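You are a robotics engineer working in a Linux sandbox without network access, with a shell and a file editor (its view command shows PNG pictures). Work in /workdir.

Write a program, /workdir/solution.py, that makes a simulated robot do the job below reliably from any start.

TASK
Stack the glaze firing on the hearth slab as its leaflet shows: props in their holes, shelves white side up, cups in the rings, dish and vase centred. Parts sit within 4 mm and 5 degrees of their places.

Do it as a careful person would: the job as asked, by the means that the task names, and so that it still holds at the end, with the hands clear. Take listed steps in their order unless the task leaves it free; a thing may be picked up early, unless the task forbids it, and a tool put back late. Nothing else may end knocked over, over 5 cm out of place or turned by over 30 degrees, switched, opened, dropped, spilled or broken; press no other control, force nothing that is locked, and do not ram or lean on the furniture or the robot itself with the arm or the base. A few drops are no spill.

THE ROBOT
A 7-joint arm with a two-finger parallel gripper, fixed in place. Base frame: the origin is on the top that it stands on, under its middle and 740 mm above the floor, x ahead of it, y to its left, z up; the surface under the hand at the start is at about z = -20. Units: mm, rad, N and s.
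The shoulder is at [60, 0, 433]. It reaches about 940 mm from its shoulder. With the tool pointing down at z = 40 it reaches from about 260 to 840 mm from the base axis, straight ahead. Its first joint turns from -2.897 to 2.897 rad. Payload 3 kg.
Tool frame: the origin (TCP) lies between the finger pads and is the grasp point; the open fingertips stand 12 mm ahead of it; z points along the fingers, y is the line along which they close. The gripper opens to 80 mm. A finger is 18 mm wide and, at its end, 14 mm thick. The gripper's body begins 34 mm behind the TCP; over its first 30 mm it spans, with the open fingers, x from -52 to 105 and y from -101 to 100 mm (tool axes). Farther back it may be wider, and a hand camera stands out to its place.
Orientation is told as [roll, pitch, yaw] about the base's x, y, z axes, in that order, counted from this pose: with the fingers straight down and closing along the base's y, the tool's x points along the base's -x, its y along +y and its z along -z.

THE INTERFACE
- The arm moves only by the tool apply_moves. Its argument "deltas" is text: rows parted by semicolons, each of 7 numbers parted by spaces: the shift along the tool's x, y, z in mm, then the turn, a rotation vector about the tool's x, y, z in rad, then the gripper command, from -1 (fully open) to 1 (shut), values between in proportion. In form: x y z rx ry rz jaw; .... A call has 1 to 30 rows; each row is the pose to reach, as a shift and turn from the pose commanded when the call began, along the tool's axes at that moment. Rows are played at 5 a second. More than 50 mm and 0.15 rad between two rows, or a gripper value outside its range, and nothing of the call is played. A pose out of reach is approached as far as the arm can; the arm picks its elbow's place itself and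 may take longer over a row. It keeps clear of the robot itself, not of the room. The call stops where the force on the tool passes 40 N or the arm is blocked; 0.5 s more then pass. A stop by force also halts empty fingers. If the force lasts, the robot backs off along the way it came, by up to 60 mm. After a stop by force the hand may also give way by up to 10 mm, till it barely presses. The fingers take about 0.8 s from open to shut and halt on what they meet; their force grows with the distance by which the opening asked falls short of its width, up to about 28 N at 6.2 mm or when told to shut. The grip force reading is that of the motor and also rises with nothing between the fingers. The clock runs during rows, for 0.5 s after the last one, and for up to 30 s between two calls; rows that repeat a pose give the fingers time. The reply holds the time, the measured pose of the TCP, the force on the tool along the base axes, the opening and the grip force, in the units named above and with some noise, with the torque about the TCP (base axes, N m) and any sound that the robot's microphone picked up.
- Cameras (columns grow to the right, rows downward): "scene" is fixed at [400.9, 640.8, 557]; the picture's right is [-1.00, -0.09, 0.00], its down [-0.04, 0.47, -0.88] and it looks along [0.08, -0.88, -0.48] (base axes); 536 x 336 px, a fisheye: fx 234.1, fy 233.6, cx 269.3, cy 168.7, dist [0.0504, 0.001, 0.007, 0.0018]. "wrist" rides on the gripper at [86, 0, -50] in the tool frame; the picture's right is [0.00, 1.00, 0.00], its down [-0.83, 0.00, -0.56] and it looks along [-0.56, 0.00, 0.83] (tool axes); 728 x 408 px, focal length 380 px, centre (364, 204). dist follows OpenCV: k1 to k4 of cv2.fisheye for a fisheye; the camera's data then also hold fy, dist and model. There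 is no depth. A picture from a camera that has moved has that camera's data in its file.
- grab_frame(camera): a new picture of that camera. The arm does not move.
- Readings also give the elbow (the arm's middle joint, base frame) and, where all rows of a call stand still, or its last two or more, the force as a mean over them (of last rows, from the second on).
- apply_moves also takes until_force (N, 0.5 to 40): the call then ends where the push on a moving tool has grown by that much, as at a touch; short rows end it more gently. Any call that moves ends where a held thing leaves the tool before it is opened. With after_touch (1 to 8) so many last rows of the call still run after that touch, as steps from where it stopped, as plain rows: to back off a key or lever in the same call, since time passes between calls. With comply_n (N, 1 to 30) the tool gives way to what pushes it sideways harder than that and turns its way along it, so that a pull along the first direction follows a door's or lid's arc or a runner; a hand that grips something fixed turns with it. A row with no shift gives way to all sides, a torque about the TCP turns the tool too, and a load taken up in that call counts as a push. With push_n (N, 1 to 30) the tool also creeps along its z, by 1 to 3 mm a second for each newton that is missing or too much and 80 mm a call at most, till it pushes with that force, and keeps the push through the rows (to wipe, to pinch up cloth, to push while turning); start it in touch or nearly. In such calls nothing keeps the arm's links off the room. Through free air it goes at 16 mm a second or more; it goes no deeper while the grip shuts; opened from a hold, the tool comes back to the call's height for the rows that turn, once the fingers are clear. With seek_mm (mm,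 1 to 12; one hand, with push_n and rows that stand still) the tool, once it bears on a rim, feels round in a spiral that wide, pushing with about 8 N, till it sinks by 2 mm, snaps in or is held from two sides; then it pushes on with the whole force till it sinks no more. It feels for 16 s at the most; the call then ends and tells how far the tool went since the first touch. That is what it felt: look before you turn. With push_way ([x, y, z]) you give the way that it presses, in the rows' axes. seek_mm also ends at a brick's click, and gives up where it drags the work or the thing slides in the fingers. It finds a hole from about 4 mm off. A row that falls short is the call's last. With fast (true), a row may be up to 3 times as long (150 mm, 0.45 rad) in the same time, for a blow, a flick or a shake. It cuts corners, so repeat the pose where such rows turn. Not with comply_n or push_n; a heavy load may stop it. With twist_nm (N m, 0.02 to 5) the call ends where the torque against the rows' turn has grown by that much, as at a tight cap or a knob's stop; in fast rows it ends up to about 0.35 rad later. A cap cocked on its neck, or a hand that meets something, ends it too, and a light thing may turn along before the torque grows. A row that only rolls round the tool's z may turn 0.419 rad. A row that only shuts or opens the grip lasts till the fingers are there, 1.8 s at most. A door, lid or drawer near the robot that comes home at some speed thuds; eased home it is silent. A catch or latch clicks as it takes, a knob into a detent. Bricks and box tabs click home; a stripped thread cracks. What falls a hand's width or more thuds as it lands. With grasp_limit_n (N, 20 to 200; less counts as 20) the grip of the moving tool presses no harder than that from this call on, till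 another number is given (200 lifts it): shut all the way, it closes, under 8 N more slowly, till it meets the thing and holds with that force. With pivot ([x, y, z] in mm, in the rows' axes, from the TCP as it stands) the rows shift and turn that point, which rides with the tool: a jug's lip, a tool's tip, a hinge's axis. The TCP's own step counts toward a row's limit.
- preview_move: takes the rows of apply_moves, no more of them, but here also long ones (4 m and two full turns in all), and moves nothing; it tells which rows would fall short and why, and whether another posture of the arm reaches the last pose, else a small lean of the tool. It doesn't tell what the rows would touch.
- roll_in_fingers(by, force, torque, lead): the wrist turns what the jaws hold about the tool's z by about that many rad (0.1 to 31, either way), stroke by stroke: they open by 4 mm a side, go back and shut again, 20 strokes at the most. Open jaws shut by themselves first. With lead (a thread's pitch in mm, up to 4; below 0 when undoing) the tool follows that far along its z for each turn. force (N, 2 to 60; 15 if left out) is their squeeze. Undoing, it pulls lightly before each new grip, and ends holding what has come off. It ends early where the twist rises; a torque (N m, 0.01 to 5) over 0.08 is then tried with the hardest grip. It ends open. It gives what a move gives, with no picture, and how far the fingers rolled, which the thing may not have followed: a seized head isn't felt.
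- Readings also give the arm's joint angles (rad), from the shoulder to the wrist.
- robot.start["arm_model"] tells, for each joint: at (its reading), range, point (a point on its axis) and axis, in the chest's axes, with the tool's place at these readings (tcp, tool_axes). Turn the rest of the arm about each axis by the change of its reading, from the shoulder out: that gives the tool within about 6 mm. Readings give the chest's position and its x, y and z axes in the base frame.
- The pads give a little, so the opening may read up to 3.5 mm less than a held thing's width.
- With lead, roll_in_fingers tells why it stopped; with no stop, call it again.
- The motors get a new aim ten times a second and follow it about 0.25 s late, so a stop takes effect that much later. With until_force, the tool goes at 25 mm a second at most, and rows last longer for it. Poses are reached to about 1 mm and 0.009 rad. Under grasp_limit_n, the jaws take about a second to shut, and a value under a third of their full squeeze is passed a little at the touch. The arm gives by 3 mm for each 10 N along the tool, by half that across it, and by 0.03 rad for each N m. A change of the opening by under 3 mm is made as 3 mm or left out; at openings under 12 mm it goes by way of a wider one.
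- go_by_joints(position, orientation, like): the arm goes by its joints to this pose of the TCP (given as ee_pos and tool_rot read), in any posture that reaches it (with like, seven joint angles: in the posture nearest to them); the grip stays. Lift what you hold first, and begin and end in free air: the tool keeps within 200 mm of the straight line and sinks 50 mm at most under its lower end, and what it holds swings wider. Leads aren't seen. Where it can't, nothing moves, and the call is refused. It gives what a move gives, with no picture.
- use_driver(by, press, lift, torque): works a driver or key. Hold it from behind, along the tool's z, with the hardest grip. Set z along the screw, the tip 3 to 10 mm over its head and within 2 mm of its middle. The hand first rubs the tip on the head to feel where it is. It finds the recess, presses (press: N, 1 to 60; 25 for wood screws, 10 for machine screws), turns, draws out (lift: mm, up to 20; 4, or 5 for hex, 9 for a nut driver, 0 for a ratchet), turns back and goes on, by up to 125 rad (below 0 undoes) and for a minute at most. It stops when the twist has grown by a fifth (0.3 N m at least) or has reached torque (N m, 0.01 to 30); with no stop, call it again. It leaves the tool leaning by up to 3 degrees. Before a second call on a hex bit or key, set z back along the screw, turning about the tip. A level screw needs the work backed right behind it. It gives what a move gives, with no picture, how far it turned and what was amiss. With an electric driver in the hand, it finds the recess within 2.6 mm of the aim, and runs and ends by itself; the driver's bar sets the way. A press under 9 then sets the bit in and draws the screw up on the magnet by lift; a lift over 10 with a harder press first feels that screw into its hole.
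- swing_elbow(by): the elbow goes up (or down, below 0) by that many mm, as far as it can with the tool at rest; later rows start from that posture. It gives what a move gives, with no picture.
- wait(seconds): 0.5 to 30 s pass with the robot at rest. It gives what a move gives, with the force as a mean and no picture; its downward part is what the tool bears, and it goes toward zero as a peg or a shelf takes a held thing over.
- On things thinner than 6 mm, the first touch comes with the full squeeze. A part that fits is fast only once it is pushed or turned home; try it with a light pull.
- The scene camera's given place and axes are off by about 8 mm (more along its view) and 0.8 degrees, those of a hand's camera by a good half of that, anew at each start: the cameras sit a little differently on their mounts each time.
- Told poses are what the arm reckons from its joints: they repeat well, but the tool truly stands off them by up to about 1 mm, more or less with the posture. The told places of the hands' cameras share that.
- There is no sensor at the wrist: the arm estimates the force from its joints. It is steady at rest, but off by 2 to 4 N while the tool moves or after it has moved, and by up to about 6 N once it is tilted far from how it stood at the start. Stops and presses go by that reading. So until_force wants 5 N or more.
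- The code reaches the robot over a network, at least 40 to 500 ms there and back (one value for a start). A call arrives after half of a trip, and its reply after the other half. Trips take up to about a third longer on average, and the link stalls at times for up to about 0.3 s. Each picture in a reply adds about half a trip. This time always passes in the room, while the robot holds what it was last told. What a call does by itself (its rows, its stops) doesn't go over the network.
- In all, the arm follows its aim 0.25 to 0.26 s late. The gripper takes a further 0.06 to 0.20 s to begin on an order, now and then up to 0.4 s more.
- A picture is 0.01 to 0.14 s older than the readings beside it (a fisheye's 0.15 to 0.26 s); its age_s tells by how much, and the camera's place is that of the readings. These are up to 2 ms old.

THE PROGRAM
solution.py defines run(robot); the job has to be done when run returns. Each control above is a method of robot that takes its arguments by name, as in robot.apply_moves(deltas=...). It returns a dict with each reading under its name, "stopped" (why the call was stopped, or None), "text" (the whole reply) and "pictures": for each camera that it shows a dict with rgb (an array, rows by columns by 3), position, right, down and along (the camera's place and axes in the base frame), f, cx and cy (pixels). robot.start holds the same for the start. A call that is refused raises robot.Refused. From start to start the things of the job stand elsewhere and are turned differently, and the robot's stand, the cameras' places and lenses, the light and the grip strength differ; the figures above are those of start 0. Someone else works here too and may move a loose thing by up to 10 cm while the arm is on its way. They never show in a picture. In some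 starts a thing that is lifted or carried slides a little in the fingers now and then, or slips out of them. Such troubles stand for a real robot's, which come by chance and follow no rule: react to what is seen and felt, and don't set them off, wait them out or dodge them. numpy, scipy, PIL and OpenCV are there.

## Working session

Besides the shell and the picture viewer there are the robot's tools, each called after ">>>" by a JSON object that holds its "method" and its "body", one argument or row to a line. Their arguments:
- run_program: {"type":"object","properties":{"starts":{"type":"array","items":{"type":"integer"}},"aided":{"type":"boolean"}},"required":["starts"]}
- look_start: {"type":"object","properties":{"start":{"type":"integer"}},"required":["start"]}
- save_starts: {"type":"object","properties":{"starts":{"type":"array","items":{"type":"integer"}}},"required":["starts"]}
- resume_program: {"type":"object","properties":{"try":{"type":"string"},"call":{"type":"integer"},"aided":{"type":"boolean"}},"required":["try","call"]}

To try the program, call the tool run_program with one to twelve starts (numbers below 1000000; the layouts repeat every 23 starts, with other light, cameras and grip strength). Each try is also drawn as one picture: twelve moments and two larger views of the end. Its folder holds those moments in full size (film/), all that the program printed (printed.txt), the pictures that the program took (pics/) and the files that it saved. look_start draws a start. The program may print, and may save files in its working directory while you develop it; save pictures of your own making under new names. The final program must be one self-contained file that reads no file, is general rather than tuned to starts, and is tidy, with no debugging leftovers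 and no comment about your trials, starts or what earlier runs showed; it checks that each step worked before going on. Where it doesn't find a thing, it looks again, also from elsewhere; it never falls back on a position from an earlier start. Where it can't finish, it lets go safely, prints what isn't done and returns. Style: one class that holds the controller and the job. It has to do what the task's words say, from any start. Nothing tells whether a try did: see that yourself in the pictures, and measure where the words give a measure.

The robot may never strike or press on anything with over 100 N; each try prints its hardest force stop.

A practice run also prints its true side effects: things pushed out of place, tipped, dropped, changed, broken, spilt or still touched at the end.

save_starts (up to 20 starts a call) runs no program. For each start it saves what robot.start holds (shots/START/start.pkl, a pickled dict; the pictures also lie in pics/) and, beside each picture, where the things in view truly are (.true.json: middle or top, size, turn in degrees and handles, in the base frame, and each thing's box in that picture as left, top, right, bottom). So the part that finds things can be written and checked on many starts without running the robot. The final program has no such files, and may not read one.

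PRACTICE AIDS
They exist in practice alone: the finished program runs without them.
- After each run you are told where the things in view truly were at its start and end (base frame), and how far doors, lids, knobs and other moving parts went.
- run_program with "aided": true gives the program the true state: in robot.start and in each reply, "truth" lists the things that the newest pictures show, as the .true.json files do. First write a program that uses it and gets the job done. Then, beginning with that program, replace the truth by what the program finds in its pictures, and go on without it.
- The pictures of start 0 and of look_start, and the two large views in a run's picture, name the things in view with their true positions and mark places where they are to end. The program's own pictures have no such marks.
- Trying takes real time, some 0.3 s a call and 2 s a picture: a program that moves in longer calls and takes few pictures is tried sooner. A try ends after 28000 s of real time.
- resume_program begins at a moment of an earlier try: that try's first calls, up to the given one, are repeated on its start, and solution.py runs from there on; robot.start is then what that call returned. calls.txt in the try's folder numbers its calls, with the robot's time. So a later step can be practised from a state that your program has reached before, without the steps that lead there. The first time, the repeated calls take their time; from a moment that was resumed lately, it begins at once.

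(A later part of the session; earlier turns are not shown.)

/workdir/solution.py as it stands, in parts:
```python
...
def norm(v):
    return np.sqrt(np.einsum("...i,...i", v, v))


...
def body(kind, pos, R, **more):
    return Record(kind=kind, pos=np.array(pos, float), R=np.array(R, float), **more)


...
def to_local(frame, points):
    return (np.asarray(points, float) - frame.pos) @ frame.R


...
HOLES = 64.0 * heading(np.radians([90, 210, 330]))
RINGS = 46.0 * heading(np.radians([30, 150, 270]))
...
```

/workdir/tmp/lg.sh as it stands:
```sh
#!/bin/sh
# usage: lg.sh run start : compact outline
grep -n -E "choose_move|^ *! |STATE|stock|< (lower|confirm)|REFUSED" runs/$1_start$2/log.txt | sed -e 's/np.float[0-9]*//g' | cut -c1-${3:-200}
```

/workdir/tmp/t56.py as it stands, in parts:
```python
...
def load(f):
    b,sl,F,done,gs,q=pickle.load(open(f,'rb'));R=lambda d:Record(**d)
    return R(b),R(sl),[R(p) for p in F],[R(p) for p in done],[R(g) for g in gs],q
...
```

```bash
cd /workdir; cat src/p2b_find.py; ls runs/023_start75 | grep -v "^v[0-9]" | head -40
```

```text
# ---------------------------------------------------------------- finding the parts

# Mixtures for the parts' shades, less the slab's: a weight, then three means and three spreads.
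SHADES = {
    "vase": [(0.8, 0.04, -0.13, -0.3, 0.08, 0.025, 0.25), (0.2, 0.23, -0.08, -0.75, 0.1, 0.05, 0.4)],
    "dish": [(0.5, -0.05, 0.14, -0.8, 0.06, 0.025, 0.3), (0.5, 0.0, 0.08, -0.45, 0.1, 0.035, 0.3)],
    "cup": [(0.35, -0.58, -0.03, -1.2, 0.08, 0.02, 0.3), (0.25, -0.43, -0.04, -0.2, 0.07, 0.015, 0.25),
            (0.4, -0.2, -0.04, -0.5, 0.16, 0.025, 0.35)],
    "prop": [(0.3, -0.08, -0.04, -0.75, 0.06, 0.016, 0.3), (0.7, -0.22, -0.056, -0.33, 0.04, 0.014, 0.25)],
}
SURFACES = {"slab": (0, 0, 0), "board": (0.27, 0.031, -0.275), "holder": (0.567, -0.004, -0.66)}
FAMILIES = {"vase": ("vase",), "dish": ("dish",), "cup": ("cup",), "prop": PROPS}
SHADE_BINS = np.array([0.035, 0.014, 0.2])


def shades(view):
    """Red over blue, green over both, and lightness, as logarithms, at half a picture's size."""
    rgb = cv2.GaussianBlur(view.rgb.astype(np.float32), (0, 0), 0.8)
    logs = np.log(cv2.resize(rgb, None, fx=0.5, fy=0.5, interpolation=cv2.INTER_AREA) + 2)
    return logs @ np.array([[1, 0, -1], [-0.5, 1, -0.5], [1 / 3, 1 / 3, 1 / 3]], np.float32).T


def expectation(view, mount, things, grow=0.0):
    """The halved camera of a picture, and for each of its pixels the depth and index of the thing there."""
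    camera = camera_of(view, mount)
    camera.f, camera.centre = camera.f / 2, (camera.centre - 0.5) / 2
    rows, columns = np.indices(np.array(view.rgb.shape[:2]) // 2)
    rays = np.dstack([columns - camera.centre[0], rows - camera.centre[1], np.full(rows.shape, camera.f)]) / camera.f
    depth, which = first_hit(camera.pos, (rays @ camera.R.T).astype(np.float32), things + fingers(view), grow)
    return camera, np.minimum(depth, 3000).astype(np.float32), which


def slab_shade(views, mount, blocks):
    """The slab's shade in this light, as told by the lightest surface that is not overexposed."""
    names = np.array([thing.name for thing in blocks + fingers(views[0])] + ["nothing"])
    shown = np.array([names[expectation(view, mount, blocks)[2]] for view in views])
    clipped = np.array([view.rgb[::2, ::2].max(2) > 250 for view in views])
    name = next((name for name in SURFACES if clipped[shown == name].mean() < 0.15), "holder")
    return np.median(np.array([shades(view) for view in views])[shown == name], 0) - SURFACES[name]


def evidence(view, mount, things, reference):
    """For each pixel, how much more it is like a part of each family than like what lies behind (-1 to 1)."""
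    camera, depth, which = expectation(view, mount, things, 2.0)
    shade = shades(view) - reference
    cells = tuple(np.clip(shade / SHADE_BINS + [32, 24, 15], 0, [63, 47, 19]).astype(int).transpose(2, 0, 1))
    usual = np.full(which.shape, 0.3)
    for index in np.unique(which):
        region = which == index
        counts = np.zeros((64, 48, 20))
        np.add.at(counts, tuple(cell[region] for cell in cells), 1 / (region.sum() + 300) / SHADE_BINS.prod())
        about = ndimage.maximum_filter(region, 3)
        usual[about] = np.maximum(usual, ndimage.gaussian_filter(counts, 0.6)[cells])[about]
    maps = {}
    for family, mixture in SHADES.items():
        like = sum(weight * np.exp(-0.5 * norm((shade - rest[:3]) / rest[3:]) ** 2) / np.prod(rest[3:]) / 15.7
                   for weight, *rest in mixture)
        maps[family] = np.clip(np.log(like / usual + 1e-9) / 1.5 + 0.3, -1, 1).astype(np.float32)
    return Record(view=view, camera=camera, depth=depth, maps=maps)


def votes(sight, image, points):
    """An image's values where points show in it; 0 for those that are hidden."""
    local = to_local(sight.camera, points)
    pixels = local[..., :2] / np.maximum(local[..., 2:], 15) * sight.camera.f + sight.camera.centre
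    shown = in_frame(sight.camera, pixels, 0) & (local[..., 2] > 15)
    return sample(image, pixels) * (shown & (local[..., 2] < sample(sight.depth, pixels) + 3))


@functools.lru_cache(None)
def facets(kind):
    """Points on a round part's outside, their normals scaled by the area they stand for, and which are coloured."""
    half = HALF[kind] - PEG * (kind in PROPS)
    heights = np.linspace(-half, half, int(half / 5) + 2)
    radii = radius_at(kind, heights * 0.999)
    profile = np.vstack([(0, -half), np.c_[radii, heights], (radii[-1] * 0.6, half), (0, half)])
    middles, sides = (profile[1:] + profile[:-1]) / 2, np.diff(profile, axis=0)
    out = heading((np.arange(10) + np.arange(len(middles))[:, None] * 0.38) * 36 * DEG)
    points = (middles[:, None, :1] * out + middles[:, None, 1:] * UP).reshape(-1, 3)
    normals = (sides[:, None, 1:] * out - sides[:, None, :1] * UP) * middles[:, None, :1] * np.pi / 5
    return points, normals.reshape(-1, 3), (points[:, 2] > BARE_FOOT - half) | (kind in PROPS)


def backing(kind, pos, axes, sights, solids):
    """For many poses of a part, the evidence within its silhouettes (mm2), less a price for sinking into things."""
    x = unit(np.cross([0.01, 0.02, 1.0], axes))
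    R = np.stack([x, np.cross(axes, x), axes], 1)
    points, normals, coloured = facets(kind)
    points, normals, total = points @ R + pos[:, None], normals @ R, 0
    for sight in sights:
        area = np.maximum(normals @ unit(sight.camera.pos - pos)[..., None], 0)[..., 0]
        vote = votes(sight, sight.maps["prop" if kind in PROPS else kind], points)
        total = total + (vote * area) @ np.where(coloured, 1, 0.1)
    sunk = np.min([distance(solid, points[:, ::3]).min(1) for solid in solids], 0)
    return total - 60 * len(sights) * np.maximum(-1 - sunk, 0)


def search_poses(kind, seed, sights, solids):
    """The best backed poses about a point: one that stands upright, and free ones that differ in their axes."""
    ticks = np.arange(-21, 22, 3.0)
    pos = seed + np.stack(np.broadcast_arrays(ticks, ticks[:, None], 0), -1).reshape(-1, 3)
    pos[:, 2] = ground(pos, solids) + HALF[kind]
    scores = backing(kind, pos, np.tile(UP, (len(pos), 1)), sights, solids)
    standing = body(kind, pos[scores.argmax()], np.eye(3), score=1.15 * scores.max())

    random, around = np.random.default_rng(0), heading(np.arange(12) * 30 * DEG)
    axes = np.vstack([UP, -UP, unit(around[::2] + UP), around[:6 if kind in PROPS else 12]])
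    pos = np.tile(seed, (len(axes), 1))
    rounds = (10, 30, 20), (7, 16, 20), (5, 16, 8), (4, 24, 6), (3, 24, 4), (2, 24, 4), (1.2, 24, 4)
    for spread, draws, kept in rounds:
        noise = random.normal(0, spread, (len(pos), draws, 7)) * np.linspace(0, 1, draws)[:, None] ** 0.5
        pos = (pos[:, None] + 0.7 * noise[..., :3] + noise[..., 6:] * axes[:, None] * HALF[kind] / 25).reshape(-1, 3)
        axes = unit(axes[:, None] + noise[..., 3:6] * min(1 / 35, 0.15 / spread)).reshape(-1, 3)
        scores = backing(kind, pos, axes, sights, solids)
        leaders = scores.reshape(-1, draws).argmax(1) + np.arange(0, len(pos), draws)
        leaders = leaders[np.argsort(-scores[leaders])]
        alike = axes[leaders] @ axes[leaders].T
        alike = np.abs(alike) if kind in PROPS else alike
        leaders = leaders[~np.tril(alike > (0.95 if spread < 6 else 2), -1).any(1)][:kept]
        pos, axes, scores = pos[leaders], axes[leaders], scores[leaders]
    return [standing] + [body(kind, p, frame_along(axis), score=score) for p, axis, score in zip(pos, axes, scores)]


def ground(points, solids):
    """The height of the highest level top under each point."""
    height = np.full(points.shape[:-1], TABLE_Z)
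    for solid in solids:
        if solid.kind in ("block", "shelf") and solid.R[2, 2] > 0.99:
            top = solid.pos[2] + (SHELF_HALF if solid.kind == "shelf" else solid.half[2])
            under = (distance(solid, points * [1, 1, 0] + (top - 1) * UP) < 0) & (top < points[..., 2] + 15)
            height = np.where(under, np.maximum(height, top), height)
    return height


def upright(part, solids):
    """A part that nearly stands upright on one of the solids, set exactly so; else the part as it is."""
    axis = part.R[:, 2] * (np.sign(part.R[2, 2]) if part.kind in PROPS else 1)
    above = part.pos[2] - ground(part.pos, solids) - HALF[part.kind]
    for sunk in (0, PEG)[:1 + (part.kind in PROPS)]:
        if tilt_of(axis) < 5 * DEG and abs(above + sunk) < (2 if part.kind in PROPS else 4):
            return body(part.kind, part.pos - (above + sunk) * UP, np.eye(3))
    return part


def pin_down(rough, views, mount, others):
    """Fits a round part to its edges from a rough pose, free to shift and to tilt."""
    result = Record(thing=rough)
    for reaches in ((6, 4, 3), (3, 2, 1.5)):
        result = fit(result.thing, views, mount, others, (5, 5, 5, 0.12, 0.12, 0.001), reaches, result.thing)
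        if result.share < 0.3:
            break
    return result


def variants(part, kinds):
    """Poses that a middling fit may have been mistaken for: a prop of the other length, and shaken ones."""
    for kind, end in itertools.product(set(kinds) - {part.kind}, (1, -1)):
        yield body(kind, part.pos + end * (HALF[kind] - HALF[part.kind]) * part.R[:, 2], part.R)
    for shake in np.random.default_rng(0).normal(0, 3, (4, 6)):
        yield body(part.kind, part.pos + shake[:3], turn(shake[3:] / 25) @ part.R)


def best_fit(guesses, views, mount, others, *kinds):
    """The best fit from rough poses and then from its variants; it stops at one that meets nearly all its edges."""
    def improve(result, poses):
        for rough in poses:
            if result.share < 0.8:
                result = max(result, pin_down(rough, views, mount, others), key=lambda entry: entry.share)
        return result

    result = improve(Record(share=-1, count=0), guesses)
    return improve(result, variants(result.thing, kinds)) if result.share > 0.35 else result


def measured(result, solids):
    """The part of a fit, marked as sure where several pictures agree on it well."""
    part = result.thing if result.thing.kind == "shelf" else upright(result.thing, solids)
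    return body(part.kind, part.pos, part.R, share=result.share,
                sure=len(result.edges) > 1 and result.count > 120 and result.share > 0.7)


def doubted(part):
    return body(part.kind, part.pos, part.R, sure=False)


def close_to(thing, views):
    return [view for view in views if norm(to_world(view.tool, CAMERA_AT) - thing.pos) < 480]


def search_places(board, things):
    """A grid of the points at which a loose part may be."""
    xs, ys = np.arange(-470, 520, 7.0), np.arange(-250, 180, 7.0)
    plan = to_world(board, np.stack(np.broadcast_arrays(xs, ys[:, None], 200.0), -1))
    floor = plan * [1, 1, 0] + ground(plan, things)[..., None] * UP
    return (floor[:, :, None] + np.arange(12, 64, 10)[:, None] * UP).reshape(len(ys), -1, 3)


def find_parts(views, mount, scenery, reference, places, wanted):
    """Looks about the given points for so many parts of each kind, and gives those that it finds."""
    sights = [evidence(view, mount, scenery, reference) for view in views]
    found = []
    for family, kinds in FAMILIES.items():
        open_places, failures = np.ones(places.shape[:2], bool), 0
        while failures < 4 and any(sum(part.kind == kind and part.share > 0.75 for part in found) < wanted.get(kind, 0)
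                                   for kind in kinds):
            blur = 3 if family == "prop" else 5
            tally = open_places * sum(votes(sight, cv2.GaussianBlur(sight.maps[family], (0, 0), blur), places)
                                      for sight in sights)
            if tally.max() < 0.3:
                break
            peak = places.reshape(-1, 3)[tally.argmax()]
            weights = np.maximum(tally - 0.6 * tally.max(), 0) * (norm(places - peak) < 32)
            seed = np.tensordot(weights, places) / weights.sum()
            open_places &= norm(places - peak) > 18
            near = [sight for sight in sights if in_frame(sight.camera, project(sight.camera, seed), -20)]
            solids = [thing for thing in scenery + found if distance(thing, seed) < 90]
            guesses = sorted((pose for kind in kinds for pose in search_poses(kind, seed, near, solids)),
                             key=lambda pose: -pose.score)
            guesses = [pose for pose in guesses[:5] if pose.score > max(0.5 * guesses[0].score, 400)]
            result = best_fit(guesses, [sight.view for sight in near], mount, scenery + found, *kinds)
            if result.share < 0.55 or result.count < 60 or any(distance(part, result.thing.pos) < 5 for part in found):
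                failures += 1
                continue
            part = measured(result, solids)
            found.append(part)
            for sight in near:
                covered = expectation(sight.view, mount, [part], 2.0)[2] == 0
                for image in sight.maps.values():
                    image[covered] = np.minimum(image[covered], 0) * 0.3
    found.sort(key=lambda part: -part.share)
    return [part for kind, count in wanted.items() for part in [p for p in found if p.kind == kind][:count]]


def racked_shelves(board):
    return [carried(board, body("shelf", [RACK_X, y, 71.3], rot(0, RACK_TILT) @ rot(2, -90 * DEG))) for y in RACK_YS]


def fit_shelf(guesses, views, mount, others):
    fits = [fit(guess, views, mount, others, (4, 4, 4, 0.03, 0.03, 0.03), reaches, guess)
            for guess in guesses for reaches in ((3, 2, 1.5), (7, 4, 2.5, 1.5))]
    return max(fits, key=lambda result: result.share)


def refind_shelf(shelf, views, mount, others):
    """A shelf's fit about where it was last known, or else some way off within its plane."""
    result = fit_shelf([shelf], views, mount, others)
    for shift in np.vstack([np.zeros(3), *(far * heading(np.arange(6) * 60 * DEG) for far in (15, 35))]):
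        if result.share < 0.7:
            guess = shifted(shelf, shelf.R @ shift)
            wide = fit(guess, views, mount, others, (15, 15, 2, 0.02, 0.02, 0.15), (25, 16, 10, 6, 4, 2.5, 1.5), guess)
            result = max(result, wide, key=lambda entry: entry.share)
    return result


def whiteness(shelf, views, mount, others, reference):
    """How much whiter a shelf's top face looks than the slab, and its other face browner; 0 if neither shows."""
    votes_cast = [0.0]
    for view, side in itertools.product(views, (1, -1)):
        camera = camera_of(view, mount)
        points = to_world(shelf, np.vstack([circle(side * SHELF_HALF * UP, r, 12)[0] for r in (25, 50)]))
        seen = in_sight(view, camera, points, others)
        if side * unit(to_local(shelf, camera.pos))[2] > 0.2 and seen.sum() > 5:
            warmth = np.median(sample(shades(view), project(camera, points[None, seen]) / 2)[..., 0]) - reference[0]
            votes_cast.append(side * (0.08 - warmth))
    return np.mean(votes_cast)


def find_shelves(views, mount, scenery, reference, board, wanted):
    """Looks for shelves in the racks, either way round and anywhere along them."""
    found, racked = [], racked_shelves(board)
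    for shelf in racked:
        if len(found) == wanted or any(t.kind == "shelf" and norm(t.pos - shelf.pos) < 40 for t in scenery):
            continue
        others = scenery + [other for other in racked if other is not shelf and wanted > 1]
        if whiteness(shelf, views, mount, others, reference) < 0:
            shelf = body("shelf", shelf.pos, shelf.R @ rot(0, np.pi))
        turns = [body("shelf", shelf.pos, shelf.R @ rot(2, angle)) for angle in (0, np.pi / 3)]
        for shifts in ([0], [10, -10, 20, -20, 30, -30, 40, -40]):
            result = fit_shelf([shifted(pose, shift * board.R[:, 0]) for pose in turns for shift in shifts],
                               views, mount, others)
            if result.share > 0.65 and result.count > 100:
                found.append(measured(result, []))
                break
    return found


def fit_held(load, view, mount, others, downs):
    """A held round part's fit. It can only have slid along the pads, most likely one of the ways given, and turned."""
    def attempt(shift, angle=0.0, slack=(3, 0.5, 3, 0.003, 0.01, 0.003)):
        start = carried(view.tool, carried(body("change", shift, rot(1, angle)), relative(view.tool, load)))
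        result = fit(start, [view], mount, others, slack, (3, 2, 1.2), body("frame", start.pos, view.tool.R))
        unlikely = 0.5 * abs(angle) + 0.005 * norm(result.thing.pos - load.pos)
        result.merit = (result.share - unlikely) * (result.count >= 15)
        return result

    best = unmoved = attempt(np.zeros(3))
    if unmoved.share < 0.88:
        best = max((attempt(slide * unit(down * [1, 0, 1])) for down in downs for slide in (6, 10, 14)),
                   key=lambda result: result.merit)
    if max(best.share, unmoved.share) < 0.7:
        best = max((attempt([x, 0, z], angle, (3, 0.5, 3, 0.003, 0.06, 0.003)) for x in (0, 5, -5, 10, -10)
                    for z in (0, 5, -5, 10) for angle in (0, 0.15, -0.15)), key=lambda result: result.merit)
    best = best if best.merit > unmoved.merit + 0.08 else unmoved
    moved = norm(best.thing.pos - load.pos) > 6 or pose_error(best.thing, load)[1] > 5 * DEG
    return best.thing if moved and best.merit > 0.72 else load


def fit_held_shelf(shelf, view, mount, others, down):
    """A held shelf's fit to its edge, whose width tells its distance. It slides the way that it hung, and turns."""
    down = unit(down * [1, 0, 1] + 0.2 * UP)
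    pinch = carried(view.tool, body("frame", np.zeros(3), rot(1, np.arctan2(down[0], down[2]))))
    fits = [fit(carried(pinch, carried(body("change", slide * UP, rot(1, angle)), relative(pinch, shelf))), [view],
                mount, others, (2, 0.5, 8, 0.01, 0.1, 0.01), (4, 2.5, 1.5, 0.8, 0.4, 0.4), pinch)
            for slide in (0, 6, 12, 18) for angle in (0, 0.15, -0.15)]
    best = max(fits, key=lambda result: result.share - 0.012 * norm(result.thing.pos - shelf.pos))
    trusted = best.count > 40 and best.share > (0.9 if norm(best.thing.pos - shelf.pos) < 6 else 0.75)
    return best.thing if trusted else shelf


def pose_error(thing, goal):
    """How far a thing is from a pose, and the angle by which it is turned in a way that shows."""
    if thing.kind in ("shelf", "slab"):
        angle = min(norm(turn_of(thing.R @ rot(2, k * 120 * DEG) @ goal.R.T)) for k in range(3))
    else:
        along = thing.R[:, 2] @ goal.R[:, 2]
        angle = np.arccos(np.clip(abs(along) if thing.kind in PROPS else along, -1, 1))
    return norm(thing.pos - goal.pos), angle


def in_place(part, goal):
    """Whether a part lies at a pose, well within the job's limits; a shelf that rides on a peg does not."""
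    if part.kind != goal.kind:
        return False
    shift, angle = pose_error(part, goal)
    off = relative(goal, part)
    rides = part.kind == "shelf" and (abs(off.pos[2]) > 1.1 or tilt_of(off.R[:, 2]) > 1.1 * DEG)
    return shift < 3 and angle < 4 * DEG and not rides
calls.txt
film
film.png
log.txt
pics
printed.txt
solution.py
state106.pkl
state140.pkl
state164.pkl
state190.pkl
state215.pkl
state249.pkl
state283.pkl
state307.pkl
state333.pkl
state357.pkl
state391.pkl
state425.pkl
state444.pkl
state478.pkl
state497.pkl
state531.pkl
state550.pkl
state569.pkl
state58.pkl
state588.pkl
state621.pkl
state82.pkl
```

```bash
cd /workdir; grep -l "not where it was\|not between" runs/*/printed.txt | while read f; do echo $f $(grep -c "not where it was\|not between" $f) $(grep -m1 "not where it was\|not between" $f); done; ls -d runs/0[12]* | wc -l; ls runs | cut -c1-3 | uniq -c; cat tmp/t43.py; cat tmp/world.py
```

```text
runs/016_start3/printed.txt 1 Looking again: the cup is not where it was.
runs/016_start7/printed.txt 1 Looking again: the dish is not between the fingers.
runs/016_start9/printed.txt 4 Looking again: the dish is not where it was.
runs/017_start25/printed.txt 1 Looking again: the cup is not between the fingers.
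runs/018_start33/printed.txt 1 Looking again: the cup is not where it was.
runs/018_start39/printed.txt 1 Looking again: the vase is not where it was.
runs/019_start53/printed.txt 1 Looking again: the tall prop is not between the fingers.
runs/019_start54/printed.txt 1 Looking again: the vase is not where it was.
runs/019_start58/printed.txt 1 Looking again: the tall prop is not between the fingers.
runs/020_start79/printed.txt 1 Looking again: the cup is not where it was.
runs/022_start73/printed.txt 1 <run_path>.Setback: the vase is not between the fingers
runs/023_start75/printed.txt 5 Looking again: the shelf is not where it was.
runs/023_start96/printed.txt 1 Looking again: the short prop is not where it was.
105
      1 002
      1 004
      1 005
      1 006
      1 007
      1 008
      1 009
      1 010
      1 011
      4 012
     10 013
      9 014
      5 015
      5 016
     12 017
     12 018
     12 019
     12 020
      4 021
      6 022
     12 023
from world import *
q0=np.array([0.6,0.4,0,2.0,0,0.7,0.6])
def desc(b,pl): return 'l%.0f c%.1f>%s%s'%(tilt_of(-pl.grip.tool.R[:,2])/DEG,pl.cost,to_local(b,pl.goal.pos).round()[:2],'L' if abs(pl.goal.R[2,2])<.5 else '')
rng=np.random.default_rng(int(sys.argv[1]))
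for it in range(int(sys.argv[2])):
    s=rng.integers(23);b,sl,P=layout(s);G=goals(sl)
    kind=rng.choice(sys.argv[3:]);i=max(j for j,g in enumerate(G) if g.kind==kind)
    done=G[:i];F=[]
    left=[g.kind for g in G[i+1:]]
    for p in P:
        if p.kind in left: left.remove(p.kind);F.append(p)
    fx=furniture(b,sl)+done
    while True:
        spot=to_world(b,[rng.uniform(-330,330),rng.uniform(-200,120),100]);mode=rng.choice(['lie','lie','lie','flip']) if kind in('cup','vase') else 'flip' if kind=='dish' else 'lie'
        z=ground(spot,furniture(b,sl))
        if mode=='lie': p=body(kind,[*spot[:2],z+PROFILES[kind][:,0].max()-1.5*(kind=='cup')],frame_along(heading(rng.uniform(0,6.3))))
        else: p=body(kind,[*spot[:2],z+HALF[kind]],rot(0,np.pi))
        if min(distance(o,skin(p)+2*UP).min() for o in fx+F)>-0.1: break
    F.append(p);out=[];t=time.time();ok=False
    for n in range(5):
        m=next_move([G[i]],F,fx,b,q0)
        if not m: out.append('NO PLAN');break
        out.append(('' if m.part.kind==kind else m.part.kind+' ')+desc(b,m));F=[f for f in F if f is not m.part]+[m.goal]
        if m.goal is G[i]: ok=True;break
    print('ok  ' if ok else 'FAIL',s,kind,mode,to_local(b,p.pos).round(),relative(b,p).R[:2,2],'r%.0f'%norm(p.pos[:2]),'|',' | '.join(out),'%.0fs'%(time.time()-t),flush=True)
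import sys,json,time,pickle,glob;sys.path.insert(0,'/workdir/tmp')
import os
exec(''.join(open('/workdir/src/'+f).read() for f in('p0_head.py','p1_geom.py','p2_vision.py','p2b_find.py','p3_plan.py') if os.path.exists('/workdir/src/'+f)))
np.set_printoptions(precision=2,suppress=True,linewidth=170)
from lay import things
def kind_of(t):
    n=t['name']
    if n=='kiln shelf': return 'shelf'
    if 'prop' in n: return n.split()[0]
    if 'glazed' in n: return n.split()[-1]
def part_of(t,board=None):
    k=kind_of(t);a=np.radians(t['yaw']-90);tl=np.radians(t['tilt'])
    R=frame_along(heading(a)*np.sin(tl)+UP*np.cos(tl))
    if k=='shelf': R=board.R@rot(0,80*DEG)@rot(2,-90*DEG)
    return body(k,t['centre'],R)
def layout(s):
    T=things(s);sh=np.array(sorted([t['centre'] for t in T if t['name']=='kiln shelf'])[0])
    Rb=rot(2,135*DEG);c=sh-Rb@[285,133,0];c[2]=0
    c=Rb@(np.round(Rb.T@c/10)*10)
    board=body('f',c,Rb);slab=body('slab',c+[0,0,17],Rb)
    P=[]
    for t in T:
        if kind_of(t) and kind_of(t)!='shelf':
            p=part_of(t,board)
            if not any(norm(p.pos-o.pos)<3 for o in P):P.append(p)
    P+=[carried(board,body('shelf',[285,y,71.3],rot(0,80*DEG)@rot(2,-90*DEG))) for y in RACK_YS]
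    return board,slab,P
def goals(slab):
    G=[('tall',h+35*UP) for h in HOLES]+[('cup',h+20*UP) for h in RINGS]+[('shelf',75*UP)]+[('short',h+102.5*UP) for h in HOLES]+[('dish',95*UP),('shelf',130*UP),('vase',176*UP)]
    return [carried(slab,body(k,p,np.eye(3))) for k,p in G]
def start_view(s):
    st=pickle.load(open(f'/workdir/shots/{s}/start.pkl','rb'));w=st['pictures']['wrist']
    return develop(Record(rgb=w['rgb'],tool=body('tool',st['ee_pos'],told_tool(w).R),width=80,f=w['f'],centre=np.array([363.5,203.5])))
def load_view(f):
    d=pickle.load(open(f,'rb'))
    return develop(Record(rgb=d['rgb'],tool=body('tool',d['pos'],d['R']),width=d['width'],f=380.4,centre=np.array([363.5,203.5]),truth=d.get('truth'),name=f))
def survey_views(s):
    return [load_view(f) for f in sorted(glob.glob(f'/workdir/runs/01[234]_start{s}/v*.pkl'))][-14:]
def draw(view,mount,things=(),res=None,sc=1):
    im=cv2.resize(view.rgb[...,::-1].copy(),None,fx=sc,fy=sc,interpolation=cv2.INTER_CUBIC);c=camera_of(view,mount)
    dot=lambda p,col:cv2.circle(im,tuple(np.clip((p+.5)*sc*8-4,-1e5,1e5).astype(int).tolist()),8,col,-1,cv2.LINE_AA,3)
    for t in things:
        P=to_world(t,outline(t,c)[0])
        for p in project(c,P[in_sight(view,c,P,[o for o in things if o is not t])]):dot(p,(0,0,255))
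    if res:
        for e in res.edges:
            if e.view is view:
                for p,w in zip(e.pixels,e.weight): dot(p,(0,255,0) if w>.5 else (255,0,0))
    return im
def sheet(I,cols,out='/workdir/tmp/m1.png',sc=1):
    I=[cv2.resize(i,None,fx=sc,fy=sc,interpolation=cv2.INTER_AREA) for i in I]
    while len(I)%cols:I.append(I[0]*0)
    cv2.imwrite(out,np.vstack([np.hstack(I[i:i+cols]) for i in range(0,len(I),cols)]))
DEBUG=False

def next_move(*a): return choose_move(*a) or make_room(*a)
```

```bash
cd /workdir; cat > tmp/t65.py <<'E'
# end offsets of the stacked parts from their ideal places, by truth
import sys,glob,pickle,re;sys.path.insert(0,'/workdir')
exec(open('/workdir/solution.py').read())
np.set_printoptions(precision=1,suppress=True,linewidth=170)
for d in sorted(sum((glob.glob(f'/workdir/runs/{r}_start*') for r in sys.argv[1:]),[])):
    T={};st=None
    for f in sorted(glob.glob(d+'/v*.pkl'))[-8:]:
        v=pickle.load(open(f,'rb'));st=v['state']
        if v['truth'] and len(v['truth'])>len(T): pass
        if v['truth']: last=v
    V=[pickle.load(open(f,'rb')) for f in sorted(glob.glob(d+'/v*.pkl'))[-3:]]
    sl=st['slab'];out={}
    for v in V:
        for t in v['truth'] or []:
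            c=np.array(t['centre'],float);n=t['name'];p=to_local(body('f',sl.pos*[1,1,0],sl.R),c)
            if np.hypot(*p[:2])>90 or c[2]<25: continue
            if 'prop' in n: i=norm(HOLES[:,:2]-p[:2]).argmin();e=p[:2]-HOLES[i,:2];k=n[:2]+str(i)
            elif 'cup' in n: i=norm(RINGS[:,:2]-p[:2]).argmin();e=p[:2]-RINGS[i,:2];k='cu'+str(i)
            elif 'shelf' in n: e=p[:2];k='S1' if c[2]<120 else 'S2'
            elif 'glazed' in n: e=p[:2];k=n.split()[-1][:2]
            else: continue
            out[k]=e
    print(d[-12:],' '.join('%s %.1f'%(k,norm(out[k])) for k in ['ta0','ta1','ta2','cu0','cu1','cu2','S1','sh0','sh1','sh2','di','S2','va'] if k in out))
E
python3 tmp/t65.py 018 019 020 023
```

```text
/018_start26 ta0 0.5 ta1 1.0 ta2 0.5 cu0 2.3 cu1 1.9 cu2 0.5 S1 0.9 sh0 1.5 sh1 1.6 sh2 0.7 di 1.5 S2 0.7 va 1.0
/018_start28 ta0 2.2 ta1 1.9 ta2 1.3 cu0 2.2 cu1 1.4 cu2 2.0 S1 2.5 sh0 1.4 sh1 2.8 sh2 2.0 di 2.3 S2 2.3 va 2.2
/018_start29 ta0 0.9 ta1 0.8 ta2 0.8 cu0 1.3 cu1 1.2 cu2 1.0 S1 1.7 sh0 1.9 sh1 2.1 sh2 2.4 di 2.7 S2 2.7 va 1.7
/018_start33 ta0 0.4 ta1 1.4 ta2 1.1 cu0 1.2 cu1 0.5 cu2 1.4 S1 0.7
/018_start39 ta0 0.8 ta1 0.2 ta2 1.1 cu0 0.4 cu1 1.3 cu2 0.1 S1 0.7 sh0 1.3 sh1 1.2 sh2 0.3 di 0.8 S2 0.7 va 0.7
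/018_start40 ta0 0.4 ta1 1.1 ta2 1.5 cu0 0.6 cu1 0.8 cu2 1.2 S1 1.8 sh0 0.4 sh1 1.2 sh2 0.8 di 1.0 S2 0.4 va 0.4
/018_start41 ta0 0.9 ta1 0.7 ta2 0.9 cu0 1.0 cu1 1.4 cu2 0.9 S1 0.3 sh0 1.0 sh1 0.8 sh2 0.9 di 0.7 S2 0.9 va 0.8
/018_start42 ta0 0.7 ta1 0.9 ta2 0.5 cu0 0.6 cu1 1.1 cu2 1.7 S1 1.1 sh0 0.4 sh1 0.5 sh2 0.6 di 1.4 S2 1.0 va 2.3
/018_start43 ta0 1.2 ta1 1.7 ta2 1.3 cu0 1.1 cu1 1.6 cu2 1.4 S1 0.8 sh0 0.5 sh1 0.5 sh2 1.3 di 0.2 S2 0.2 va 1.0
/018_start44 ta0 0.7 ta1 0.9 ta2 0.6 cu0 0.7 cu1 0.5 cu2 0.9 S1 0.8 sh0 0.7 sh1 0.6 sh2 0.6 di 0.7 S2 0.7 va 0.8
/018_start45 ta0 0.9 ta1 0.9 ta2 0.2 cu0 0.1 cu1 0.8 cu2 0.3 S1 1.3 sh0 1.2 sh1 0.8 sh2 1.2 di 1.6 S2 0.6 va 0.5
/018_start46 ta0 0.7 ta1 0.6 ta2 1.1 cu0 2.4 cu1 0.5 cu2 2.0 S1 2.1 sh0 1.6 sh1 1.9 sh2 3.0 di 1.4 S2 1.4 va 1.5
/019_start33 ta0 0.6 ta1 1.4 ta2 0.9 cu0 0.8 cu1 0.6 cu2 0.3 S1 0.8 sh0 1.1 sh1 1.5 sh2 0.1 di 0.4 S2 0.7 va 1.0
/019_start44 ta0 1.6 ta1 1.3 ta2 1.6 cu0 1.7 cu1 0.8 cu2 0.4 S1 2.0 sh0 2.6 sh1 1.4 sh2 1.6 di 1.5 S2 1.8 va 1.1
/019_start47 ta0 1.4 ta1 0.7 ta2 1.0 cu0 0.2 cu1 0.8 cu2 0.6 S1 0.6 sh0 0.9 sh1 0.8 sh2 0.9 di 0.4 S2 1.3 va 0.7
/019_start48 
/019_start50 ta0 1.4 ta1 1.2 ta2 2.3 cu0 1.3 cu1 1.4 cu2 0.9 S1 2.3 sh0 2.2 sh1 1.7 sh2 1.3 di 0.3 S2 1.1 va 1.2
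/019_start53 ta0 1.2 ta1 0.9 ta2 1.2 cu0 1.1 cu1 1.6 cu2 2.1 S1 0.1 sh0 1.2 sh1 0.5 sh2 0.5 di 0.9 S2 0.9 va 0.9
/019_start54 ta0 0.3 ta1 1.8 ta2 0.9 cu0 1.5 cu1 1.0 cu2 1.4 S1 1.2 sh0 0.8 sh1 1.0 sh2 0.9 di 1.2 S2 1.2 va 1.1
/019_start55 ta0 0.1 ta1 1.0 ta2 1.3 cu0 0.4 cu1 0.9 cu2 1.0 S1 1.6 sh0 1.1 sh1 1.9 sh2 1.3 di 1.6 S2 0.4 va 0.9
/019_start57 ta0 0.8 ta1 1.1 ta2 1.6 cu0 0.8 cu1 1.4 cu2 0.4 S1 0.9 sh0 1.1 sh1 1.3 sh2 0.5 di 0.5 S2 1.5 va 0.9
/019_start58 ta0 0.8 ta1 0.6 ta2 1.7 cu0 1.7 cu1 0.8 cu2 1.8 S1 0.3 sh0 1.0 sh1 0.6 sh2 0.9 di 0.3 S2 1.1 va 0.4
/019_start59 ta0 1.4 ta1 0.2 ta2 0.7 cu0 0.9 cu1 0.3 cu2 0.9 S1 1.2 sh0 0.5 sh1 1.1 sh2 1.6 di 1.1 S2 1.0 va 0.9
/019_start61 ta0 1.0 ta1 0.4 ta2 1.1 cu0 1.2 cu2 1.4 S1 1.0 sh0 0.2 sh1 1.2 sh2 0.5 di 0.9 S2 1.8 va 0.2
/020_start48 ta0 1.3 ta1 0.5 ta2 1.1 cu0 0.2 cu1 1.4 cu2 0.9 S1 1.3 sh0 1.4 sh1 1.1 sh2 1.3 di 0.3 S2 0.9 va 0.3
/020_start61 ta0 1.1 ta1 0.9 ta2 0.4 cu0 1.4 cu2 0.5 S1 0.2 sh0 0.2 sh1 0.4 sh2 0.5 di 0.2 S2 1.8 va 0.2
/020_start62 ta0 1.4 ta1 0.3 ta2 0.4 cu0 1.7 cu1 1.7 cu2 0.7 S1 0.5 sh0 0.4 sh1 1.3 sh2 0.8 di 1.2 S2 0.5 va 1.2
/020_start63 ta0 0.6 ta1 1.2 ta2 0.5 cu0 0.7 cu1 0.3 cu2 0.4 S1 0.7 sh0 0.7 sh1 0.3 sh2 0.6 di 0.9 S2 0.9 va 1.2
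/020_start64 ta0 0.9 ta1 0.7 ta2 0.9 cu0 1.3 cu1 0.5 cu2 0.6 S1 1.1 sh0 1.9 sh1 2.1 sh2 1.2 di 1.6 S2 0.3 va 0.8
/020_start65 ta0 1.3 ta1 1.3 ta2 1.7 cu0 1.2 cu1 0.5 cu2 0.3 S1 1.5 sh0 1.2 sh1 1.3 sh2 1.7 di 0.5 S2 2.8 va 1.3
/020_start66 ta0 1.6 ta1 0.5 ta2 0.7 cu0 1.0 cu1 0.5 cu2 0.4 S1 1.5 sh0 1.6 sh1 2.7 sh2 1.8 di 1.2 S2 2.4 va 1.5
/020_start67 ta1 1.5 ta2 0.8 cu0 0.4 cu1 0.6 cu2 0.6 S1 2.0 sh0 0.8 sh1 0.6 sh2 1.8 di 1.3 S2 1.2 va 1.2
/020_start68 ta0 0.7 ta1 1.0 ta2 0.6 cu0 2.0 cu1 0.9 cu2 2.7 S1 1.0 sh0 1.2 sh1 1.0 sh2 2.6 di 1.0 S2 1.6 va 1.0
/020_start70 ta0 0.3 ta1 0.4 ta2 0.9 cu0 0.7 cu1 1.1 cu2 0.6 S1 1.0 sh0 0.7 sh1 1.8 sh2 0.9 di 2.1 S2 1.1 va 1.0
/020_start76 ta0 0.3 ta1 1.0 ta2 1.0 cu0 1.0 cu1 1.0 cu2 1.6 S1 1.0 sh0 0.8 sh1 1.7 sh2 1.0 di 1.0 S2 1.0 va 1.4
/020_start79 ta0 1.5 ta1 1.4 ta2 0.4 cu0 1.6 cu1 0.8 cu2 0.5 S1 0.9 sh0 0.9 sh1 0.6 sh2 1.1 di 0.4 S2 0.4 va 0.6
023_start100 ta0 1.1 ta1 2.1 ta2 1.8 cu0 0.3 cu1 1.2 cu2 3.0 S1 1.4 sh0 1.5 sh1 2.2 sh2 1.4 di 0.5 S2 1.9 va 1.8
023_start104 ta0 0.8 ta1 1.1 ta2 0.9 cu0 0.7 cu1 1.3 cu2 0.4 S1 1.2 sh0 0.7 sh1 1.6 sh2 0.8 di 1.4 S2 0.4 va 1.0
023_start105 ta0 1.0 ta1 0.8 ta2 0.4 cu0 0.3 cu1 1.0 cu2 0.7 S1 1.0 sh0 0.6 sh1 0.8 sh2 0.4 di 0.4 S2 1.2 va 0.4
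023_start106 ta0 1.4 ta1 1.3 ta2 0.6 cu0 1.5 cu1 1.4 cu2 1.1 S1 1.8 sh0 1.5 sh1 1.5 sh2 1.9 di 0.9 S2 0.9 va 1.9
/023_start72 ta0 1.6 ta1 0.4 ta2 0.4 cu0 0.8 cu1 0.3 cu2 1.1 S1 1.0 sh0 1.0 sh1 0.4 sh2 1.0 di 1.0 S2 1.8 va 0.4
/023_start73 ta0 1.6 ta1 0.7 ta2 1.5 cu0 0.2 cu1 0.5 cu2 2.4 S1 0.3 sh0 0.3 sh1 0.7 sh2 1.2 di 0.3 S2 1.1 va 0.4
/023_start75 ta0 0.7 ta1 1.0 ta2 0.5 cu0 1.0 cu1 0.6 cu2 0.2 S1 1.6 sh0 1.7 sh1 2.6 sh2 2.0 di 1.6 S2 1.6 va 1.5
/023_start78 ta0 1.2 ta1 1.3 ta2 0.7 cu0 1.1 cu1 0.7 cu2 0.2 S1 0.9 sh0 0.9 sh1 0.8 sh2 1.4 di 0.9 S2 1.6 va 0.8
/023_start80 ta0 0.9 ta1 0.5 ta2 0.6 cu0 1.5 cu1 0.4 cu2 0.3 S1 0.5 sh0 0.7 sh1 0.5 sh2 0.6 di 0.8 S2 1.3 va 0.4
/023_start92 ta0 0.7 ta1 0.4 ta2 0.6 cu0 0.7 cu1 1.3 cu2 0.7 S1 0.7 sh0 1.7 sh1 0.5 sh2 1.0 di 1.4 S2 1.5 va 0.5
/023_start96 ta0 0.9 ta1 0.9 ta2 0.5 cu0 0.4 cu1 0.7 cu2 0.6 S1 1.2 sh0 0.2 sh1 1.0
/023_start97 ta0 1.2 ta1 1.4 ta2 0.7 cu0 0.8 cu1 0.6 cu2 1.0 S1 0.9 sh0 0.6 sh1 0.9 sh2 1.3 di 0.4 S2 1.8 va 1.8
```

```bash
cd /workdir; tmp/lg.sh 023 100 150 | head -60; grep -n "choose_move move cup" runs/023_start100/log.txt | cut -c1-150
```

```text
82:   stock slab slab[465.3 396.4  17. ][-0.  0.  1.] placed [] missing {}
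96:STATE 62 cpu 37
97:    . choose_move move tall[510.8 647.5  -6.4][0.7  0.72 0.01] -> tall[532.6 187.8   5.5][ 0.87 -0.5   0.  ] cost 6.9 lean 110 213.6s
158:   stock slab slab[465.3 396.4  17. ][-0.  0.  1.] placed [] missing {}
172:STATE 94 cpu 254
173:    . choose_move move tall[532.3 186.9   5.2][ 0.86 -0.5   0.01] -> tall[420.1 351.1  52. ][0. 0. 1.] cost 3.8 lean 50 10.0s
194:      REFUSED [ 0.52  0.66 -0.01  2.24 -1.88  0.6  -0.61] [ 0.89  0.41 -0.05  2.36 -2.35  0.67 -3.09] it found no way there; nothing moved
225:< confirm True
226:STATE 119 cpu 265
227:    . choose_move move tall[508.4 561.4  31. ][0. 0. 1.] -> tall[527.1 379.9  52. ][0. 0. 1.] cost 0.7 lean 0 10.6s
282:< confirm True
283:STATE 146 cpu 278
284:    . choose_move move tall[350.4 478.4  31. ][0. 0. 1.] -> tall[448.6 458.2  52. ][0. 0. 1.] cost 0.1 lean 0 0.6s
338:< confirm True
339:STATE 168 cpu 279
340:    . choose_move move cup[669.1 361.2  12.5][0. 0. 1.] -> cup[420.8 408.3  37.5][0. 0. 1.] cost 0.5 lean 0 9.0s
400:< confirm True
401:STATE 194 cpu 291
402:    . choose_move move cup[645.7 163.8  12.5][0. 0. 1.] -> cup[477.2 352.   37.5][0. 0. 1.] cost 0.4 lean 0 1.9s
463:< confirm True
464:STATE 220 cpu 295
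465:    . choose_move move cup[774.6 172.4  12.5][0. 0. 1.] -> cup[497.8 428.9  37.5][0. 0. 1.] cost 0.9 lean 0 3.6s
546:   stock slab slab[465.3 396.4  17. ][-0.  0.  1.] placed [('tall', '[-0.9  0.1  0. ]t180'), ('tall', '[-1.9  0.9  0. ]t0'), ('tall', '[-1.4  1.2 
554:STATE 256 cpu 301
555:    . choose_move move shelf[168.9 503.5  71.6][0.69 0.7  0.17] -> shelf[465.3 396.4  92. ][0. 0. 1.] cost 5.0 lean 90 0.8s
631:   stock slab slab[465.3 396.4  17. ][-0.  0.  1.] placed [('tall', '[-0.9  1.1  0. ]t180'), ('tall', '[-0.9  1.9  0. ]t0'), ('tall', '[-1.4  1.2 
638:STATE 291 cpu 307
639:    . choose_move move short[220.8 771.6  -5.7][-0.7   0.72  0.  ] -> short[448.6 458.2 119.5][0. 0. 1.] cost 4.1 lean 70 4.9s
689:< confirm False
714:   stock slab slab[465.3 396.4  17. ][-0.  0.  1.] placed [('tall', '[-0.9  1.1  0. ]t180'), ('tall', '[-0.9  0.9  0. ]t0'), ('tall', '[-1.4  1.2 
720:STATE 325 cpu 315
721:    . choose_move move short[544.6 528.2  18.5][0. 0. 1.] -> short[420.1 351.1 119.5][0. 0. 1.] cost 0.7 lean 0 8.0s
776:< confirm True
777:STATE 351 cpu 324
778:    . choose_move move short[288.1 585.9  18.5][0. 0. 1.] -> short[527.1 379.9 119.5][0. 0. 1.] cost 0.5 lean 10 0.9s
833:< confirm False
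858:   stock slab slab[465.3 396.4  17. ][-0.  0.  1.] placed [('tall', '[-0.9  1.1  0. ]t180'), ('tall', '[-0.9  0.9  0. ]t0'), ('tall', '[-1.4  1.2 
862:STATE 387 cpu 329
863:    . choose_move move dish[652.9 455.    2.7][0.34 0.34 0.87] -> dish[465.3 396.4 112. ][0. 0. 1.] cost 1.9 lean 30 1.8s
938:   stock slab slab[465.3 396.4  17. ][-0.  0.  1.] placed [('tall', '[-0.9  1.1  0. ]t180'), ('tall', '[-0.9  0.9  0. ]t0'), ('tall', '[-1.4  1.2 
942:STATE 419 cpu 335
943:    . choose_move move dish[461.1 396.8 112.1][0. 0. 1.] -> dish[465.3 396.4 112. ][0. 0. 1.] cost 0.9 lean 10 0.9s
1013:   stock slab slab[465.3 396.4  17. ][-0.  0.  1.] placed [('tall', '[-0.9  1.1  0. ]t180'), ('tall', '[-0.9  0.9  0. ]t0'), ('tall', '[-1.4  1.2
1016:STATE 449 cpu 339
1017:    . choose_move move shelf[229.  563.7  71.3][0.69 0.7  0.18] -> shelf[465.3 396.4 147. ][0. 0. 1.] cost 2.1 lean 90 0.7s
1089:   stock slab slab[465.3 396.4  17. ][-0.  0.  1.] placed [('tall', '[0.1 1.1 0. ]t180'), ('tall', '[-0.9  1.9  0. ]t0'), ('tall', '[-1.4  1.2  0
1091:STATE 483 cpu 347
1092:    . choose_move move vase[703.7 112.7  33. ][0. 0. 1.] -> vase[465.3 396.4 193. ][0. 0. 1.] cost 0.5 lean 0 3.1s
1157:   stock slab slab[465.3 396.4  17. ][-0.  0.  1.] placed [('tall', '[0.1 1.1 0. ]t180'), ('tall', '[-0.9  1.9  0. ]t0'), ('tall', '[-1.4  1.2  0
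340:    . choose_move move cup[669.1 361.2  12.5][0. 0. 1.] -> cup[420.8 408.3  37.5][0. 0. 1.] cost 0.5 lean 0 9.0s
402:    . choose_move move cup[645.7 163.8  12.5][0. 0. 1.] -> cup[477.2 352.   37.5][0. 0. 1.] cost 0.4 lean 0 1.9s
465:    . choose_move move cup[774.6 172.4  12.5][0. 0. 1.] -> cup[497.8 428.9  37.5][0. 0. 1.] cost 0.9 lean 0 3.6s
```

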